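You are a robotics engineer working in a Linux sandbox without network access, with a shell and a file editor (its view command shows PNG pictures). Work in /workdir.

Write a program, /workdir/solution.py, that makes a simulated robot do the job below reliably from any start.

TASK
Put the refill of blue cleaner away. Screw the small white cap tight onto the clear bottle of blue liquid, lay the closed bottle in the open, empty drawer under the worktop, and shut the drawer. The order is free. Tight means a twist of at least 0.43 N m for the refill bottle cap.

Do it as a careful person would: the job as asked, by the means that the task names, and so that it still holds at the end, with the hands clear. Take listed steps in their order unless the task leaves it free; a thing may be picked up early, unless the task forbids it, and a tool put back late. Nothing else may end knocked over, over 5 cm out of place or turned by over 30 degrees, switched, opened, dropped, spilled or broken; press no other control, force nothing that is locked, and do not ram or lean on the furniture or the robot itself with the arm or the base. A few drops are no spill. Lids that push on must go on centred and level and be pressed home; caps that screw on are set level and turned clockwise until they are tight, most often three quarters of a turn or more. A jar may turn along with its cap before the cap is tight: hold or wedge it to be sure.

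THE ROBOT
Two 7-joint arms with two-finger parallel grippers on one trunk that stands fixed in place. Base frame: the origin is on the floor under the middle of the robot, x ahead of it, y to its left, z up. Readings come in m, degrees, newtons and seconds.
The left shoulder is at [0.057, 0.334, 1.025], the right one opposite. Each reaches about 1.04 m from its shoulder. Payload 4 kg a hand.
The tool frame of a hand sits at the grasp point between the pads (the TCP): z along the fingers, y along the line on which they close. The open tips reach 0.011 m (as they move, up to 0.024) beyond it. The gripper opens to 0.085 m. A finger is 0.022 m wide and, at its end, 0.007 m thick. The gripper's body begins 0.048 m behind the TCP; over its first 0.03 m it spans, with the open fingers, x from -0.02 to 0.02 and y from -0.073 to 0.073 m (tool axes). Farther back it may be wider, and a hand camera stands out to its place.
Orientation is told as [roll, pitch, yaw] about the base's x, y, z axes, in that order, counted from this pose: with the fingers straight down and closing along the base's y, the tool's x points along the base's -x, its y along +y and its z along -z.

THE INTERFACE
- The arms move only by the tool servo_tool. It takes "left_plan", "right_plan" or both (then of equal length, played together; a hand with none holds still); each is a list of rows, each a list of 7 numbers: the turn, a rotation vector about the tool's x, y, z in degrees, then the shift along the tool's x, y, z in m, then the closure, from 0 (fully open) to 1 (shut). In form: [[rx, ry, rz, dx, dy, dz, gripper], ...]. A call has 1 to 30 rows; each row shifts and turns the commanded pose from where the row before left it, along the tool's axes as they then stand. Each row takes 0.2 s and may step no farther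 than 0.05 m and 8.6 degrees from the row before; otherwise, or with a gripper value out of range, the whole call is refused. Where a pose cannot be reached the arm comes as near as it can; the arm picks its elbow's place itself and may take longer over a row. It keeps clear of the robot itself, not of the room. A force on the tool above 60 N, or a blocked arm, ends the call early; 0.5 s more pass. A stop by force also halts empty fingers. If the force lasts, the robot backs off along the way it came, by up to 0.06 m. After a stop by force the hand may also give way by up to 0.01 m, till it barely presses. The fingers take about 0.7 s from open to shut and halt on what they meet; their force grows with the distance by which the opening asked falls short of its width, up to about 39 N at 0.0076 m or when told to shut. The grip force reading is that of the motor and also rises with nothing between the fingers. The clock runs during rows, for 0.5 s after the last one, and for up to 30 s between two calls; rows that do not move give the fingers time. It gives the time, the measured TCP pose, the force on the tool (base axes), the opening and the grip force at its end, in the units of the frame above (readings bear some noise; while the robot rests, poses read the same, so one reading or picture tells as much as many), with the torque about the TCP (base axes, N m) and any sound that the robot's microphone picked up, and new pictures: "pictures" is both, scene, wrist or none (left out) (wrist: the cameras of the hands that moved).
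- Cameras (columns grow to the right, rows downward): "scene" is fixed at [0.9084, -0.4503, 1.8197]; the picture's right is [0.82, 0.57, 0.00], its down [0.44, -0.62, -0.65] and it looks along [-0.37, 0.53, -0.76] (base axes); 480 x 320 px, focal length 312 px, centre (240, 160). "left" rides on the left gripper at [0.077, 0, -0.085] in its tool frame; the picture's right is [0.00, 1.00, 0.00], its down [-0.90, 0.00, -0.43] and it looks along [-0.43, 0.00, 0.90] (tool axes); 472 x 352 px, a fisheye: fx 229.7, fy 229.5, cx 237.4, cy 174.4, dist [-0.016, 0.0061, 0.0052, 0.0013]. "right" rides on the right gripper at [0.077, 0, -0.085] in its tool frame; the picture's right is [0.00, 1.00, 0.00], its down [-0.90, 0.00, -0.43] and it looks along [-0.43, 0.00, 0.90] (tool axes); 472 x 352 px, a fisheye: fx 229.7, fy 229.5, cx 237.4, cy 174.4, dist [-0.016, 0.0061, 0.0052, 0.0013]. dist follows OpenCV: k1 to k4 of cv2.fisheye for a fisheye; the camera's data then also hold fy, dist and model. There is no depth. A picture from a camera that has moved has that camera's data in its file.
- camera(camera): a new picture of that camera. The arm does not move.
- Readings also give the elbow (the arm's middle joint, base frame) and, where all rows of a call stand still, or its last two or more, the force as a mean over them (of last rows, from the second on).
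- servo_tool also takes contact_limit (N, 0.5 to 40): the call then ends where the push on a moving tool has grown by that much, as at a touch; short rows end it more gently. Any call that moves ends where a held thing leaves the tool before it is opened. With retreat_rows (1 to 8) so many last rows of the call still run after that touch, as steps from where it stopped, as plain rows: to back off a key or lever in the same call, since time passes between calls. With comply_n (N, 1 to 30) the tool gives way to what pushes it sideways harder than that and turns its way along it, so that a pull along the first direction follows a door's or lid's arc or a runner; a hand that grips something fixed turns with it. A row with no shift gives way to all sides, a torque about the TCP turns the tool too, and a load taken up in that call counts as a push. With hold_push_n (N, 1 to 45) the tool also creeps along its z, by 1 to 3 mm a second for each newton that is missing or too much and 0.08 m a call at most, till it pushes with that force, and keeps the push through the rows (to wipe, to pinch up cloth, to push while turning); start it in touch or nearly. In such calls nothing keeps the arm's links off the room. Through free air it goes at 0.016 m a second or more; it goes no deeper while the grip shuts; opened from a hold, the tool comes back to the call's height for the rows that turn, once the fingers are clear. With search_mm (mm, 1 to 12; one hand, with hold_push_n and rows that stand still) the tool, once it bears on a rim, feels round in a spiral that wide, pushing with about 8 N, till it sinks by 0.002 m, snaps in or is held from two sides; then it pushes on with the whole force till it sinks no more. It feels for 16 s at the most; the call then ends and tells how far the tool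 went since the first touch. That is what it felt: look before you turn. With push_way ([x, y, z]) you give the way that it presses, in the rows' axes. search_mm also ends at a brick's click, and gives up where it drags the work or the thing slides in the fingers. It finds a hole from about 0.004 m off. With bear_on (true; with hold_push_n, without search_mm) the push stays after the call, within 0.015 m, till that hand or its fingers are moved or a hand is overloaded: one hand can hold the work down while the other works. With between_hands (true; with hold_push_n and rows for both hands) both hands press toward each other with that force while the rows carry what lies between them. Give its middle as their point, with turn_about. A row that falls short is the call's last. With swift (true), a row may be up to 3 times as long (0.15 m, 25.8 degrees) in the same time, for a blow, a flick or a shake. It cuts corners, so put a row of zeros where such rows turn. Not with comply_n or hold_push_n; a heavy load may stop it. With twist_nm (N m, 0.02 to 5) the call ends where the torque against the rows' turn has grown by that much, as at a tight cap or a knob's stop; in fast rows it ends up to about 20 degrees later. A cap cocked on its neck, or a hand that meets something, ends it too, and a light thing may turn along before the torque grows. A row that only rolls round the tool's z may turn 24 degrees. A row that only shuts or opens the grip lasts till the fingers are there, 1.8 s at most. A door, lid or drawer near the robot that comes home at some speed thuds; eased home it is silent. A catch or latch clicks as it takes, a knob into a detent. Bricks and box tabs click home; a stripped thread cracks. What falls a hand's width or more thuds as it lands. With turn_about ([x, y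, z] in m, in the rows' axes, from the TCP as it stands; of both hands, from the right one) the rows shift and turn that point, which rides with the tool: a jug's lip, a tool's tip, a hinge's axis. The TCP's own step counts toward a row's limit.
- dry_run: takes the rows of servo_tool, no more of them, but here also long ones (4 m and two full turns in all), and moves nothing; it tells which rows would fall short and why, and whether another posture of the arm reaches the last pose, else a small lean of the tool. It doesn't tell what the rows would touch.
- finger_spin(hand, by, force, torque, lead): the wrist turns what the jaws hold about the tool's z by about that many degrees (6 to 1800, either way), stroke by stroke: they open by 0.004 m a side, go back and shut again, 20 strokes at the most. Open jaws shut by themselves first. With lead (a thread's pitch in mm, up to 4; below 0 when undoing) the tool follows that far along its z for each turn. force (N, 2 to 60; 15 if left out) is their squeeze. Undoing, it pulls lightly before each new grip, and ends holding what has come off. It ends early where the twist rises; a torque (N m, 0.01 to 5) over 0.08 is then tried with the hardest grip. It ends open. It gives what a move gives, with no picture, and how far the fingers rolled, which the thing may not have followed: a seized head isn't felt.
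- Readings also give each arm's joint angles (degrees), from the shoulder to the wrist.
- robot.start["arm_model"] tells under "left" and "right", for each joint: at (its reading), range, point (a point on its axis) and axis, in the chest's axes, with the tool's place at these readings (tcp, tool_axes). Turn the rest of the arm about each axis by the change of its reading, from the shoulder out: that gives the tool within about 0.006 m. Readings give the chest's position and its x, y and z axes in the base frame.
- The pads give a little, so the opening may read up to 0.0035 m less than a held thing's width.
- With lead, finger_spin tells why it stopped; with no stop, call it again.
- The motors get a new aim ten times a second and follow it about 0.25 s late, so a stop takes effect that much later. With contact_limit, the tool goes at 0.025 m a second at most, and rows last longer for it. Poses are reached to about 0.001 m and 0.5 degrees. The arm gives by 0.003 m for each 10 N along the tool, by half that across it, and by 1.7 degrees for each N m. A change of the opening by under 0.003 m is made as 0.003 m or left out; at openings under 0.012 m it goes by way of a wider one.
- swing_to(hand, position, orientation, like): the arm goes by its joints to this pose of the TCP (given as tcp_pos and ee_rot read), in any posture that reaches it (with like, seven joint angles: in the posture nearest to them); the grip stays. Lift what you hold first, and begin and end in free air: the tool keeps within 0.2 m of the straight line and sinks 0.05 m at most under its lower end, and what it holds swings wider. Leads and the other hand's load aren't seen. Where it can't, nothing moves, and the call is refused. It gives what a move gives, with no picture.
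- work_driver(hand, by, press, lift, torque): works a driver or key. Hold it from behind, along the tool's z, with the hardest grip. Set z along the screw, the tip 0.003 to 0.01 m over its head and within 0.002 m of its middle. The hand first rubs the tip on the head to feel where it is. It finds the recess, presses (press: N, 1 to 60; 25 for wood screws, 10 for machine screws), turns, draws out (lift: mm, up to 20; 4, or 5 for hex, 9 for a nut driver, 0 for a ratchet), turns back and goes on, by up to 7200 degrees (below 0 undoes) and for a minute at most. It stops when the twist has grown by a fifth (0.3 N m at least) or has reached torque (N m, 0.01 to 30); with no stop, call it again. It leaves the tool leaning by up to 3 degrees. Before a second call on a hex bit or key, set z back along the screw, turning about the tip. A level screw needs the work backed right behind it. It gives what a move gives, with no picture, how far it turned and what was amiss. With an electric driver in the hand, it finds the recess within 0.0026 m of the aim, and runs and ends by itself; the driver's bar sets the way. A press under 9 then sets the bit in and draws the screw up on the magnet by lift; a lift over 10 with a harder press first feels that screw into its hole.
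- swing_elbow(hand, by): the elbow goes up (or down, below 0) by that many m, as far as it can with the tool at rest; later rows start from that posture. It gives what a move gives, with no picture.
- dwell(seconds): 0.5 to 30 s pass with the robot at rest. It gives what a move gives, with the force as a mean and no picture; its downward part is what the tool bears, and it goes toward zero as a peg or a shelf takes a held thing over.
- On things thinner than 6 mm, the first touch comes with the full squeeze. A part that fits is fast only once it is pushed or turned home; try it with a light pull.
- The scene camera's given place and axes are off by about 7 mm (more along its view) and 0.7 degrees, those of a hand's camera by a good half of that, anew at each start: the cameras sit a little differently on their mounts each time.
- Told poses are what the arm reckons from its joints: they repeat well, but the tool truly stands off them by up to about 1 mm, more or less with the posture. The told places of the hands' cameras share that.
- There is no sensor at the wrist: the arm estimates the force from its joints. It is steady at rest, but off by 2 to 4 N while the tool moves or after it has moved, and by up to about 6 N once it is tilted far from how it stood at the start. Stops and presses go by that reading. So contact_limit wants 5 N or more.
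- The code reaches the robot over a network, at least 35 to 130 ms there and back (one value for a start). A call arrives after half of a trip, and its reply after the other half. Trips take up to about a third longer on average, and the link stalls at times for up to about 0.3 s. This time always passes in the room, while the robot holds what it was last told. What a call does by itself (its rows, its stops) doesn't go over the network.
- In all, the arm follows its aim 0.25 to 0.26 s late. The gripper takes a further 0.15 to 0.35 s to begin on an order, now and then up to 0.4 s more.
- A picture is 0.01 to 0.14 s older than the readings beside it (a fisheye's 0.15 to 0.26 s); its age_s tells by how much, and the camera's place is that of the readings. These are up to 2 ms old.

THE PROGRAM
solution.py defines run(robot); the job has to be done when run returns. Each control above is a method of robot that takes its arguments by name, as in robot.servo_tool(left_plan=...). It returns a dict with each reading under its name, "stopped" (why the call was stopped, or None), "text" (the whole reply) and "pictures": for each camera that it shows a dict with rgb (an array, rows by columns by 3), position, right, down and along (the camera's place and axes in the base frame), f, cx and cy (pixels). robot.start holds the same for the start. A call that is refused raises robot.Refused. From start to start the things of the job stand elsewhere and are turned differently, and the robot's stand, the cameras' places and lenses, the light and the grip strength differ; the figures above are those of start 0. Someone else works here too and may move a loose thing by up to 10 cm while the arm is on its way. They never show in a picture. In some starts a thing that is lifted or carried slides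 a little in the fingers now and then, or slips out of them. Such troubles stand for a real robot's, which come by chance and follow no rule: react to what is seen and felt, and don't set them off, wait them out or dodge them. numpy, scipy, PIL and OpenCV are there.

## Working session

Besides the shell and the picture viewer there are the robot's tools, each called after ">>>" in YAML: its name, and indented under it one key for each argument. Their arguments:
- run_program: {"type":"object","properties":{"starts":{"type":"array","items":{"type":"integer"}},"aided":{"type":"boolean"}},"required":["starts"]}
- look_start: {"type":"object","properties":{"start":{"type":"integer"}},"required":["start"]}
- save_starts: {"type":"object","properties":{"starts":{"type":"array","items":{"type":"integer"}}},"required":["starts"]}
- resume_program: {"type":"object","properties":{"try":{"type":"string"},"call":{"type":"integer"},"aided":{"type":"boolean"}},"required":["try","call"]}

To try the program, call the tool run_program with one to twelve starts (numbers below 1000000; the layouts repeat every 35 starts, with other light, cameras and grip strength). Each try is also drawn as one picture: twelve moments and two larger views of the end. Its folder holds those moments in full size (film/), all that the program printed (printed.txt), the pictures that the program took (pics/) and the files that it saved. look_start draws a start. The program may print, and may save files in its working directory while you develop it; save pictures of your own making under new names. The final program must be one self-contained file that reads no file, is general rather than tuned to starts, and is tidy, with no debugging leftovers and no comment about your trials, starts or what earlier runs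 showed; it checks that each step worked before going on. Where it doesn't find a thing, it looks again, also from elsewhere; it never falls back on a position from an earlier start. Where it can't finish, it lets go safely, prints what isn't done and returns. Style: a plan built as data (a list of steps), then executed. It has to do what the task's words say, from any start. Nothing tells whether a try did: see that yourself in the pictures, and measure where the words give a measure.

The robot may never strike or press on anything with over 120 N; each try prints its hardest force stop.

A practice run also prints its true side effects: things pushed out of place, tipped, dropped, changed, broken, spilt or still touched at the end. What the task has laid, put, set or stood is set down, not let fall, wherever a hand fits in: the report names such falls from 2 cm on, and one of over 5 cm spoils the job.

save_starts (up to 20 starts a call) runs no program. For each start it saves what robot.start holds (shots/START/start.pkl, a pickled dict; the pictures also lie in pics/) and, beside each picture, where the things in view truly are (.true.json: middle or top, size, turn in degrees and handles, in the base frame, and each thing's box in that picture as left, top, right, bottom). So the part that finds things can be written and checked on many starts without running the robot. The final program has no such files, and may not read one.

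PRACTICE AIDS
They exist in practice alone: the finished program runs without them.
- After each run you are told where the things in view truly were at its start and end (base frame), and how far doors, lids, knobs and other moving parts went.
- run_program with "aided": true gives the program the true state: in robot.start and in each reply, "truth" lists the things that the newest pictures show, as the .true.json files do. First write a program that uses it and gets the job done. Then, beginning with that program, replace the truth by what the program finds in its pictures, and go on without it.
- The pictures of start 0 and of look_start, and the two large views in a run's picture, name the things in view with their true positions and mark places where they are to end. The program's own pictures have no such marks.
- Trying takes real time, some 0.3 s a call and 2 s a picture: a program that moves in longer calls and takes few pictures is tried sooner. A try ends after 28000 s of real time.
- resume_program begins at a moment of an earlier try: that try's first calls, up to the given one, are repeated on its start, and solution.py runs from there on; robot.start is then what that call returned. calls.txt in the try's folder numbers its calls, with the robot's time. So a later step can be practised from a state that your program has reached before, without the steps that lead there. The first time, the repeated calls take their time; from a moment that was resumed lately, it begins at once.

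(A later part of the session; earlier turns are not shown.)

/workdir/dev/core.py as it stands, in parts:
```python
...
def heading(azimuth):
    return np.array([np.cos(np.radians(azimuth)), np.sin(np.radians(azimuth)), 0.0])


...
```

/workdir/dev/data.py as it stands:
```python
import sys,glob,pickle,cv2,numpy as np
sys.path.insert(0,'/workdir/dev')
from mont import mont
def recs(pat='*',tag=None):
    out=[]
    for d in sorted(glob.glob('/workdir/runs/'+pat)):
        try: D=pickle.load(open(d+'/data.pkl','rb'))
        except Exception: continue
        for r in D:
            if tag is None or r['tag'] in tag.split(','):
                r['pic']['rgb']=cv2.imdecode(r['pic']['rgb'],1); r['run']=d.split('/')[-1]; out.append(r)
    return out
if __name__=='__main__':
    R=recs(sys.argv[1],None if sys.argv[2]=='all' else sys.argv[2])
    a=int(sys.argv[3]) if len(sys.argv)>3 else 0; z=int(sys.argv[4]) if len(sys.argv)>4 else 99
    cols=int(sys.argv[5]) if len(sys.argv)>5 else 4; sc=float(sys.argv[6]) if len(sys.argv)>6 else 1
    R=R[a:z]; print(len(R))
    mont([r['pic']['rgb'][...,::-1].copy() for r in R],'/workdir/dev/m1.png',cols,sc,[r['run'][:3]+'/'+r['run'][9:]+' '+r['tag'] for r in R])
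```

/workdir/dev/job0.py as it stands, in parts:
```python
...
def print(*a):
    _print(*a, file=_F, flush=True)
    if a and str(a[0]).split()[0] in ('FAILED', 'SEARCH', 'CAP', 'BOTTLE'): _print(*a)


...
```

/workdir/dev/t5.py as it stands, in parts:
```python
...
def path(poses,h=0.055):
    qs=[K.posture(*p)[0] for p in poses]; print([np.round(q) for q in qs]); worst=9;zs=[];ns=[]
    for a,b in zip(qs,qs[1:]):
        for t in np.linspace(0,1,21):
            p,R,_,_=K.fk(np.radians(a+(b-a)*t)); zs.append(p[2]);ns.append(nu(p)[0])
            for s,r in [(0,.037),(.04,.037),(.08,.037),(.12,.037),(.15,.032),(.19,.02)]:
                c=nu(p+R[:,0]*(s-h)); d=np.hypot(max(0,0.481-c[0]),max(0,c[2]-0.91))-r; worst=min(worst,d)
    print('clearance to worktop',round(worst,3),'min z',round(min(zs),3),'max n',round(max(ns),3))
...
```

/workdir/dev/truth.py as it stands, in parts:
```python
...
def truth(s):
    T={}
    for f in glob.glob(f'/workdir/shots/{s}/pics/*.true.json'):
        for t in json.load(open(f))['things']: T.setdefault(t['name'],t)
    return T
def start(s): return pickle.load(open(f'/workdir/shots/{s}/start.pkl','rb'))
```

```bash
cd /workdir; d=$(ls -d runs/012* | head -1); echo $d; cat $d/details.txt; cat $d/calls.txt | head -120
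```

```text
runs/012_start11
== survey
  18.4 overview | cap [0.564, 0.182, 0.918] rel [-136.  -82.  271.] tilt 0 | bot [0.713, 0.02, 1.006] rel [-44. -90. 145.] tilt 0
  18.4 stage | cap [0.564, 0.182, 0.918] rel [-136.  -82.  271.] tilt 0 | bot [0.713, 0.02, 1.006] rel [-44. -90. 145.] tilt 0
  18.4 scene | cap [0.564, 0.182, 0.918] rel [-136.  -82.  271.] tilt 0 | bot [0.713, 0.02, 1.006] rel [-44. -90. 145.] tilt 0
== take_cap
yaw 225 0.05500000000000001 radial 0.525214170124912 gap 0.22010224896624753
  25.2 cap_high | cap [0.564, 0.182, 0.918] rel [  1.   1. 232.] tilt 0 | bot [0.713, 0.02, 1.006] rel [-44. -90. 145.] tilt 0
  25.2 stage2 | cap [0.564, 0.182, 0.918] rel [  1.   1. 232.] tilt 0 | bot [0.713, 0.02, 1.006] rel [-44. -90. 145.] tilt 0
  26.9 cap_110 | cap [0.564, 0.182, 0.918] rel [ -1.  -1. 102.] tilt 0 | bot [0.713, 0.02, 1.006] rel [-44. -90. 145.] tilt 0
  27.9 cap_60 | cap [0.564, 0.182, 0.918] rel [ 1.  1. 52.] tilt 0 | bot [0.713, 0.02, 1.006] rel [-44. -90. 145.] tilt 0
width 0.0387
  33.0 cap_gripped | cap [0.564, 0.181, 0.918] rel [ 1. -0. 18.] tilt 0 | bot [0.713, 0.02, 1.006] rel [-44. -90. 145.] tilt 0
up None 0.0387
  35.2 cap_lifted | cap [0.562, 0.181, 1.133] rel [ 1. -0. 17.] tilt 0 | bot [0.713, 0.02, 1.006] rel [-44. -90. 145.] tilt 0
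  36.5 cap_wait | cap [0.482, 0.205, 1.163] rel [ 1. -0. 17.] tilt 0 | bot [0.713, 0.02, 1.006] rel [-44. -90. 145.] tilt 0
== place_bottle
  36.5 stage3 | cap [0.482, 0.205, 1.163] rel [ 1. -0. 17.] tilt 0 | bot [0.713, 0.02, 1.006] rel [-44. -90. 145.] tilt 0
  37.9 bottle_140 | cap [0.482, 0.205, 1.163] rel [ 1. -0. 17.] tilt 0 | bot [0.713, 0.02, 1.006] rel [-11.  -0. 140.] tilt 0
  39.1 bottle_80 | cap [0.482, 0.205, 1.163] rel [ 1. -0. 17.] tilt 0 | bot [0.713, 0.02, 1.006] rel [-11.   0.  80.] tilt 0
width 0.0608
  43.0 bottle_gripped | cap [0.482, 0.205, 1.163] rel [ 1. -1. 17.] tilt 0 | bot [0.715, 0.022, 1.006] rel [-11.  -0.  -0.] tilt 0
  44.3 bottle_lifted | cap [0.482, 0.205, 1.162] rel [ 1. -0. 18.] tilt 0 | bot [0.714, 0.021, 1.025] rel [-11.   0.  -1.] tilt 0
  47.0 bottle_carried | cap [0.482, 0.205, 1.162] rel [ 1. -0. 18.] tilt 0 | bot [0.598, 0.189, 1.022] rel [-15.   1.  -1.] tilt 2
down stopped in row 9 (right hand): the force on the tool changed by as much as was asked; the commanded pose now lies on the row's line, as far along as the tool got [0.598  0.1894 1.023 ] [-1.2  1.1 -1.4]
  50.6 bottle_released | cap [0.482, 0.205, 1.163] rel [ 1. -0. 17.] tilt 0 | bot [0.6, 0.191, 1.006] rel [-17.   0.   2.] tilt 0
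  51.7 neck_open | cap [0.482, 0.205, 1.163] rel [ 1. -0. 17.] tilt 0 | bot [0.6, 0.191, 1.006] rel [-11.   0.  -3.] tilt 0
width 0.0603
  53.8 neck | cap [0.482, 0.205, 1.163] rel [ 1. -0. 17.] tilt 0 | bot [0.601, 0.193, 1.006] rel [-11.  -0.  -1.] tilt 0
== seat_cap
  53.8 cap_wait2 | cap [0.482, 0.205, 1.163] rel [ 1. -0. 17.] tilt 0 | bot [0.601, 0.193, 1.006] rel [-11.  -0.  -1.] tilt 0
  55.9 cap_over | cap [0.6, 0.193, 1.132] rel [ 1. -1. 18.] tilt 0 | bot [0.601, 0.193, 1.006] rel [-11.  -0.  -1.] tilt 0
  55.9 neck_under | cap [0.6, 0.193, 1.132] rel [ 1. -1. 18.] tilt 0 | bot [0.601, 0.193, 1.006] rel [-11.  -0.  -1.] tilt 0
  56.9 neck_near | cap [0.601, 0.194, 1.117] rel [ 1.  0. 17.] tilt 0 | bot [0.601, 0.193, 1.006] rel [-11.  -0.  -1.] tilt 0
touch stopped in row 12 (left hand): the force on the tool changed by as much as was asked; the commanded pose now lies on the row's line, as far along as the tool got [0.6018 0.1935 1.1179] [ 0.8 -1.5  0.3]
  59.8 seated | cap [0.601, 0.193, 1.101] rel [ 1.  0. 17.] tilt 0 | bot [0.601, 0.193, 1.006] rel [-11.  -0.  -1.] tilt 0
  61.0 seated_open | cap [0.601, 0.193, 1.1] rel [ 1.  0. 18.] tilt 0 | bot [0.601, 0.193, 1.006] rel [-11.   0.  -1.] tilt 0
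  61.0 seated_open_l | cap [0.601, 0.193, 1.101] rel [ 1.  0. 17.] tilt 0 | bot [0.601, 0.193, 1.006] rel [-11.   0.  -1.] tilt 0
== tighten
{'stopped': 'the twist at the wrist rose to the torque asked for', 'time_s': 103.8, 'fingers rolled': 336.0, 'strokes': 4} [0.6011 0.1935 1.1159] [ 13.5  36.8  -1.8  41.5   1.3 102.   57.6]
 103.8 tight | cap [0.601, 0.193, 1.098] rel [ 1.  0. 18.] tilt 0 | bot [0.601, 0.193, 1.006] rel [-11.  -0.  -0.] tilt 0
pull [ 0.5 -2.4  0.9] [ 0.4 -2.1 -6. ] 0.0387 [0.6017 0.1937 1.1172]
 111.9 capped | cap [0.601, 0.193, 1.097] rel [ 1. -0. 53.] tilt 0 | bot [0.601, 0.193, 1.006] rel [-12.   0.  -0.] tilt 0
== lay_bottle
 118.1 low_open | cap [0.601, 0.193, 1.097] rel [ 84. 145. 149.] tilt 0 | bot [0.601, 0.193, 1.006] rel [29. -1. -1.] tilt 0
width 0.0603
 120.2 low_gripped | cap [0.602, 0.194, 1.098] rel [ 85. 144. 148.] tilt 0 | bot [0.602, 0.194, 1.006] rel [29. -0.  1.] tilt 0
 121.4 low_lifted | cap [0.602, 0.194, 1.123] rel [ 92. 144. 124.] tilt 0 | bot [0.602, 0.194, 1.031] rel [28. -0.  1.] tilt 0
 124.9 over_drawer | cap [0.611, -0.103, 1.127] rel [ 99. 441. 121.] tilt 1 | bot [0.613, -0.103, 1.036] rel [26.  0.  0.] tilt 1
 131.3 tipped | cap [0.66, -0.124, 0.961] rel [103. 463. 294.] tilt 69 | bot [0.579, -0.151, 0.929] rel [26. -1. -0.] tilt 69
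 133.7 above_floor | cap [0.639, -0.077, 0.824] rel [ 48. 416. 421.] tilt 87 | bot [0.574, -0.141, 0.818] rel [25. -0.  4.] tilt 87
down stopped in row 10 (right hand): the force on the tool changed by as much as was asked; the commanded pose now lies on the row's line, as far along as the tool got [ 0.5553 -0.1584  0.663 ] [-1.3 -1.9 -2.5]
 138.3 on_floor | cap [0.638, -0.076, 0.659] rel [  4. 415. 580.] tilt 90 | bot [0.573, -0.141, 0.659] rel [25.  0.  4.] tilt 90
 140.3 laid | cap [0.643, -0.082, 0.659] rel [  9. 421. 581.] tilt 90 | bot [0.578, -0.146, 0.658] rel [25.  7.  6.] tilt 90
 142.1 laid_above | cap [0.644, -0.083, 0.658] rel [ 10. 422. 583.] tilt 90 | bot [0.579, -0.146, 0.658] rel [ 24.   8. 164.] tilt 90
== shut_drawer
 144.0 laid_high | cap [0.644, -0.083, 0.658] rel [ 11. 422. 583.] tilt 90 | bot [0.579, -0.146, 0.658] rel [-65.  -5. 255.] tilt 90
 152.6 push_high | cap [0.644, -0.083, 0.658] rel [ 10. 422. 583.] tilt 90 | bot [0.579, -0.146, 0.658] rel [ 16. -74. 304.] tilt 90
[-36.   47.4  15.8 133.2  91.6 -66.4   0.2] [ 0.308  -0.5181  1.308 ]
[-37.8  68.8  12.7 127.2  81.  -68.3  16.5] [ 0.3671 -0.5751  1.175 ]
[ -3.7  75.2 -10.9  93.8  47.4 -49.9  -1.1] [ 0.465 -0.362  1.133]
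stopped in row 16 (right hand): the force on the tool changed by as much as was asked; the commanded pose now lies on the row's line, as far along as the tool got click 0.01053369747577077
 168.4 shut | cap [0.927, 0.2, 0.658] rel [285. 142. 657.] tilt 90 | bot [0.862, 0.136, 0.658] rel [ 90. -73. 303.] tilt 90
 170.4 shut_far | cap [0.927, 0.2, 0.658] rel [285. 142. 658.] tilt 90 (old) | bot [0.862, 0.136, 0.658] rel [  8. -73. 467.] tilt 90
 170.4 end | cap [0.927, 0.2, 0.658] rel [285. 142. 658.] tilt 90 (old) | bot [0.862, 0.136, 0.658] rel [  8. -73. 467.] tilt 90
1 8.1 s swing_to
2 18.4 s swing_to
3 18.4 s camera
4 18.5 s camera
5 25.2 s swing_to
6 25.2 s camera
7 25.3 s camera
8 26.9 s servo_tool
9 26.9 s camera
10 27.9 s servo_tool
11 28.0 s camera
12 29.1 s servo_tool
13 31.1 s servo_tool
14 33.0 s servo_tool
15 33.0 s camera
16 35.2 s servo_tool
17 36.5 s swing_to
18 36.6 s camera
19 37.9 s servo_tool
20 38.0 s camera
21 39.1 s servo_tool
22 39.2 s camera
23 41.0 s servo_tool
24 43.0 s servo_tool
25 44.3 s servo_tool
26 47.0 s servo_tool
27 49.3 s servo_tool
28 50.6 s servo_tool
29 50.7 s camera
30 51.7 s servo_tool
31 51.7 s camera
32 53.8 s servo_tool
33 53.8 s camera
34 53.9 s camera
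35 55.9 s servo_tool
36 55.9 s camera
37 56.9 s servo_tool
38 59.8 s servo_tool
39 61.0 s servo_tool
40 61.0 s camera
41 61.1 s camera
42 61.9 s servo_tool
43 103.8 s finger_spin
44 105.2 s servo_tool
45 106.7 s servo_tool
46 108.6 s servo_tool
47 110.9 s servo_tool
48 111.9 s servo_tool
49 112.0 s camera
50 115.6 s swing_to
51 116.8 s servo_tool
52 118.1 s servo_tool
53 118.2 s camera
54 120.2 s servo_tool
55 121.4 s servo_tool
56 124.9 s servo_tool
57 126.7 s servo_tool
58 131.3 s swing_to
59 133.7 s servo_tool
60 135.7 s servo_tool
61 138.3 s servo_tool
62 140.3 s servo_tool
63 142.1 s servo_tool
64 142.1 s camera
65 144.0 s servo_tool
66 148.7 s swing_to
67 152.6 s servo_tool
68 152.6 s camera
69 154.9 s servo_tool
70 155.9 s servo_tool
71 157.7 s servo_tool
72 162.6 s servo_tool
73 166.3 s servo_tool
74 168.4 s servo_tool
75 170.4 s servo_tool
76 170.4 s camera
```

```bash
cd /workdir; ls runs/012_start11 runs/012_start11/film; ls runs/012_start11/pics | head -50; python dev/data.py '012*' overview,stage 0 12 4 0.8; cat dev/truth.py dev/mont.py
```

```text
runs/012_start11:
calls.txt
data.pkl
details.txt
film
film.png
pics
printed.txt
solution.py

runs/012_start11/film:
00_0s.png
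01_18s.png
02_25s.png
03_37s.png
04_49s.png
05_56s.png
06_104s.png
07_111s.png
08_125s.png
09_142s.png
10_153s.png
11_170s.png
000_left.json
000_left.png
000_right.json
000_right.png
000_scene.json
000_scene.png
005_left.json
005_left.png
006_right.json
006_right.png
009_left.json
009_left.png
010_right.json
010_right.png
012_left.json
012_left.png
014_left.json
014_left.png
019_left.json
019_left.png
023_right.json
023_right.png
025_right.json
025_right.png
027_right.json
027_right.png
036_right.json
036_right.png
038_right.json
038_right.png
040_right.json
040_right.png
041_left.json
041_left.png
044_left.json
044_left.png
049_right.json
049_right.png
050_left.json
050_left.png
060_right.json
060_right.png
065_right.json
065_right.png
079_right.json
079_right.png
084_right.json
084_right.png
093_right.json
093_right.png
12
import json,pickle,glob,numpy as np
def truth(s):
    T={}
    for f in glob.glob(f'/workdir/shots/{s}/pics/*.true.json'):
        for t in json.load(open(f))['things']: T.setdefault(t['name'],t)
    return T
def start(s): return pickle.load(open(f'/workdir/shots/{s}/start.pkl','rb'))
import sys,cv2,numpy as np
def mont(files,out,cols=3,scale=1.0,labels=None):
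    ims=[]
    for i,f in enumerate(files):
        im=cv2.imread(f) if isinstance(f,str) else f
        im=cv2.resize(im,None,fx=scale,fy=scale,interpolation=cv2.INTER_CUBIC if scale>1 else cv2.INTER_AREA)
        if labels: cv2.putText(im,str(labels[i]),(4,16),0,0.55,(0,255,255),2)
        ims.append(im)
    h=max(i.shape[0] for i in ims);w=max(i.shape[1] for i in ims)
    rows=(len(ims)+cols-1)//cols
    M=np.zeros((rows*h,cols*w,3),np.uint8)
    for i,im in enumerate(ims):
        r,c=divmod(i,cols);M[r*h:r*h+im.shape[0],c*w:c*w+im.shape[1]]=im
    cv2.imwrite(out,M)
```

View /workdir/start0/pics/000_scene.png

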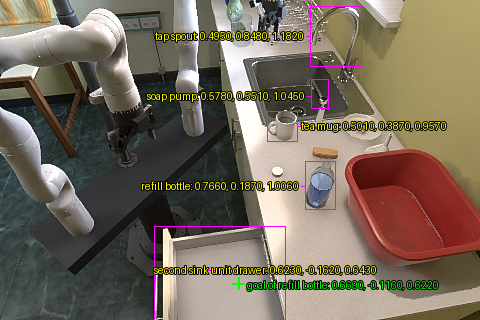

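View /workdir/dev/m1.png

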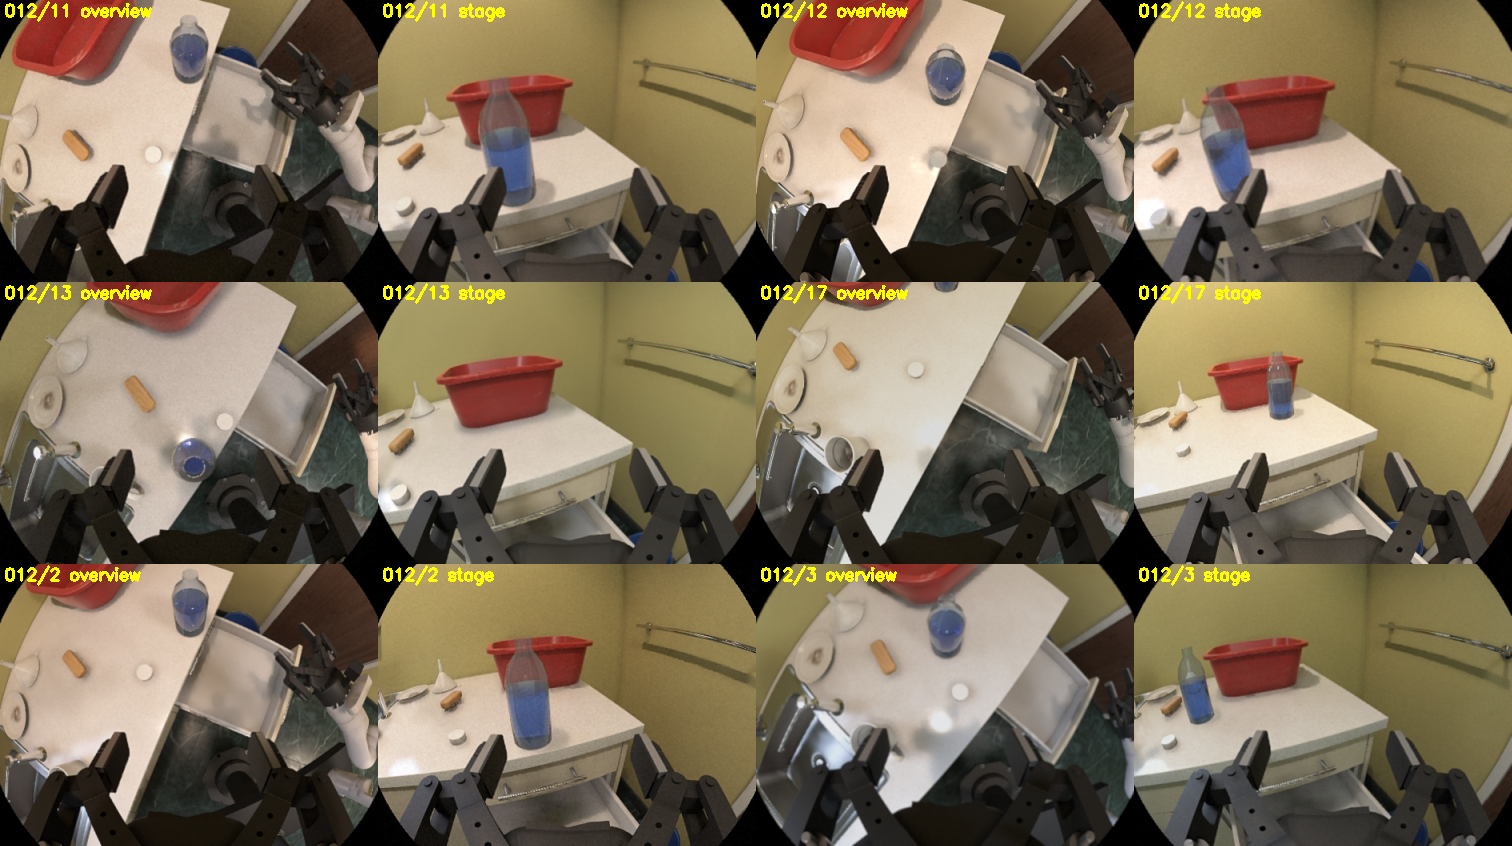

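```bash
cd /workdir; cat > dev/t15.py <<'E'
import sys;sys.path.insert(0,'/workdir/dev')
from core import *;from truth import *
import os
N=heading(45);U=heading(-45)
for s in sorted(int(x) for x in os.listdir('shots')):
    T=truth(s); st=start(s)
    d=np.array(T['second sink unit drawer']['centre']); o=d+.155*N
    f=lambda k:'%6.3f %6.3f'%((np.array(T[k]['centre'])-o)@N,(np.array(T[k]['centre'])-o)@U) if k in T else ' '*13
    print('%2d'%s,'edge %.3f u %.3f'%(o@N,o@U),'cap',f('refill bottle cap'),'bot',f('refill bottle'),'mug',f('tea mug'),'brush',f('nail brush'), 'bowl',*[f(k) for k in T if 'bowl' in k], np.round(st['left_tcp_pos'],2),np.round(st['right_tcp_pos'],2))
print(T.keys())
print(T['second sink unit drawer'])
E
python dev/t15.py
```

```text
 0 edge 0.481 u 0.555 cap               bot  0.193 -0.146 mug  0.147 -0.474 brush               bowl [0.31 0.57 1.21] [ 0.35 -0.14  1.21]
 1 edge 0.481 u 0.555 cap  0.051 -0.235 bot  0.073 -0.056 mug  0.147 -0.474 brush               bowl [0.35 0.14 1.21] [ 0.35 -0.14  1.21]
 2 edge 0.531 u 0.505 cap  0.088 -0.160 bot  0.040 -0.000 mug  0.147 -0.474 brush               bowl [0.34 0.15 1.21] [ 0.35 -0.13  1.21]
 3 edge 0.530 u 0.555 cap  0.090 -0.274 bot  0.189 -0.202 mug  0.148 -0.475 brush               bowl [0.33 0.18 1.21] [ 0.35 -0.15  1.24]
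 4 edge 0.481 u 0.555 cap               bot  0.179  0.163 mug  0.147 -0.474 brush               bowl [0.36 0.12 1.24] [ 0.35 -0.15  1.21]
 5 edge 0.481 u 0.555 cap  0.089 -0.175 bot  0.102 -0.068 mug  0.147 -0.474 brush               bowl [0.36 0.12 1.21] [ 0.33 -0.18  1.21]
 6 edge 0.530 u 0.555 cap  0.090 -0.281 bot  0.061 -0.177 mug  0.148 -0.475 brush               bowl [0.33 0.19 1.21] [ 0.36 -0.1   1.24]
 7 edge 0.481 u 0.506 cap               bot  0.179 -0.177 mug  0.147 -0.476 brush               bowl [0.3  0.59 1.21] [ 0.36 -0.11  1.21]
 8 edge 0.481 u 0.555 cap  0.042 -0.235 bot  0.072  0.042 mug  0.147 -0.474 brush               bowl [0.35 0.13 1.21] [ 0.32 -0.2   1.21]
 9 edge 0.531 u 0.605 cap               bot  0.062  0.094 mug               brush               bowl [0.36 0.1  1.24] [ 0.32 -0.2   1.21]
10 edge 0.530 u 0.555 cap  0.013 -0.235 bot  0.091 -0.150 mug  0.148 -0.475 brush               bowl [0.34 0.16 1.21] [ 0.34 -0.15  1.21]
11 edge 0.481 u 0.506 cap  0.047 -0.235 bot  0.037 -0.016 mug  0.147 -0.476 brush               bowl [0.34 0.15 1.21] [ 0.33 -0.18  1.21]
12 edge 0.481 u 0.506 cap  0.011 -0.235 bot  0.061 -0.081 mug  0.147 -0.476 brush               bowl [0.35 0.14 1.21] [ 0.34 -0.15  1.21]
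13 edge 0.481 u 0.555 cap  0.027 -0.235 bot  0.050 -0.337 mug  0.147 -0.474 brush               bowl [0.36 0.12 1.21] [ 0.35 -0.13  1.25]
14 edge 0.481 u 0.555 cap  0.123 -0.235 bot  0.063 -0.056 mug  0.147 -0.474 brush               bowl [0.35 0.14 1.21] [ 0.32 -0.2   1.21]
15 edge 0.481 u 0.555 cap  0.089 -0.144 bot  0.036  0.148 mug  0.147 -0.474 brush               bowl [0.36 0.1  1.21] [ 0.33 -0.18  1.21]
16 edge 0.531 u 0.605 cap  0.089 -0.275 bot  0.136 -0.062 mug  0.146 -0.475 brush               bowl [0.35 0.13 1.21] [ 0.34 -0.17  1.21]
17 edge 0.531 u 0.605 cap               bot  0.208  0.059 mug  0.146 -0.475 brush               bowl [0.35 0.13 1.21] [ 0.33 -0.17  1.25]
18 edge 0.481 u 0.555 cap  0.089 -0.145 bot  0.133  0.151 mug  0.147 -0.474 brush               bowl [0.37 0.08 1.21] [ 0.32 -0.19  1.21]
19 edge 0.481 u 0.555 cap  0.045 -0.235 bot  0.048 -0.071 mug  0.147 -0.474 brush               bowl [0.35 0.14 1.21] [ 0.32 -0.19  1.21]
dict_keys(['refill bottle', 'second sink unit drawer inside', 'second sink unit drawer', 'refill bottle cap', 'tea mug'])
{'name': 'second sink unit drawer', 'centre': [0.623, -0.162, 0.643], 'handles': [[0.449, -0.336, 0.659]], 'moves': 'slides', 'axis': [-0.71, -0.71, 0.0], 'now': 0.4, 'shut_open': [0.0, 0.475], 'box': [175, 197, 361, 320]}
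```

```bash
cd /workdir; python dev/data.py '012*' laid_above,push_high,shut_far,seated_open_l 0 16 4 0.8
```

```text
16
```

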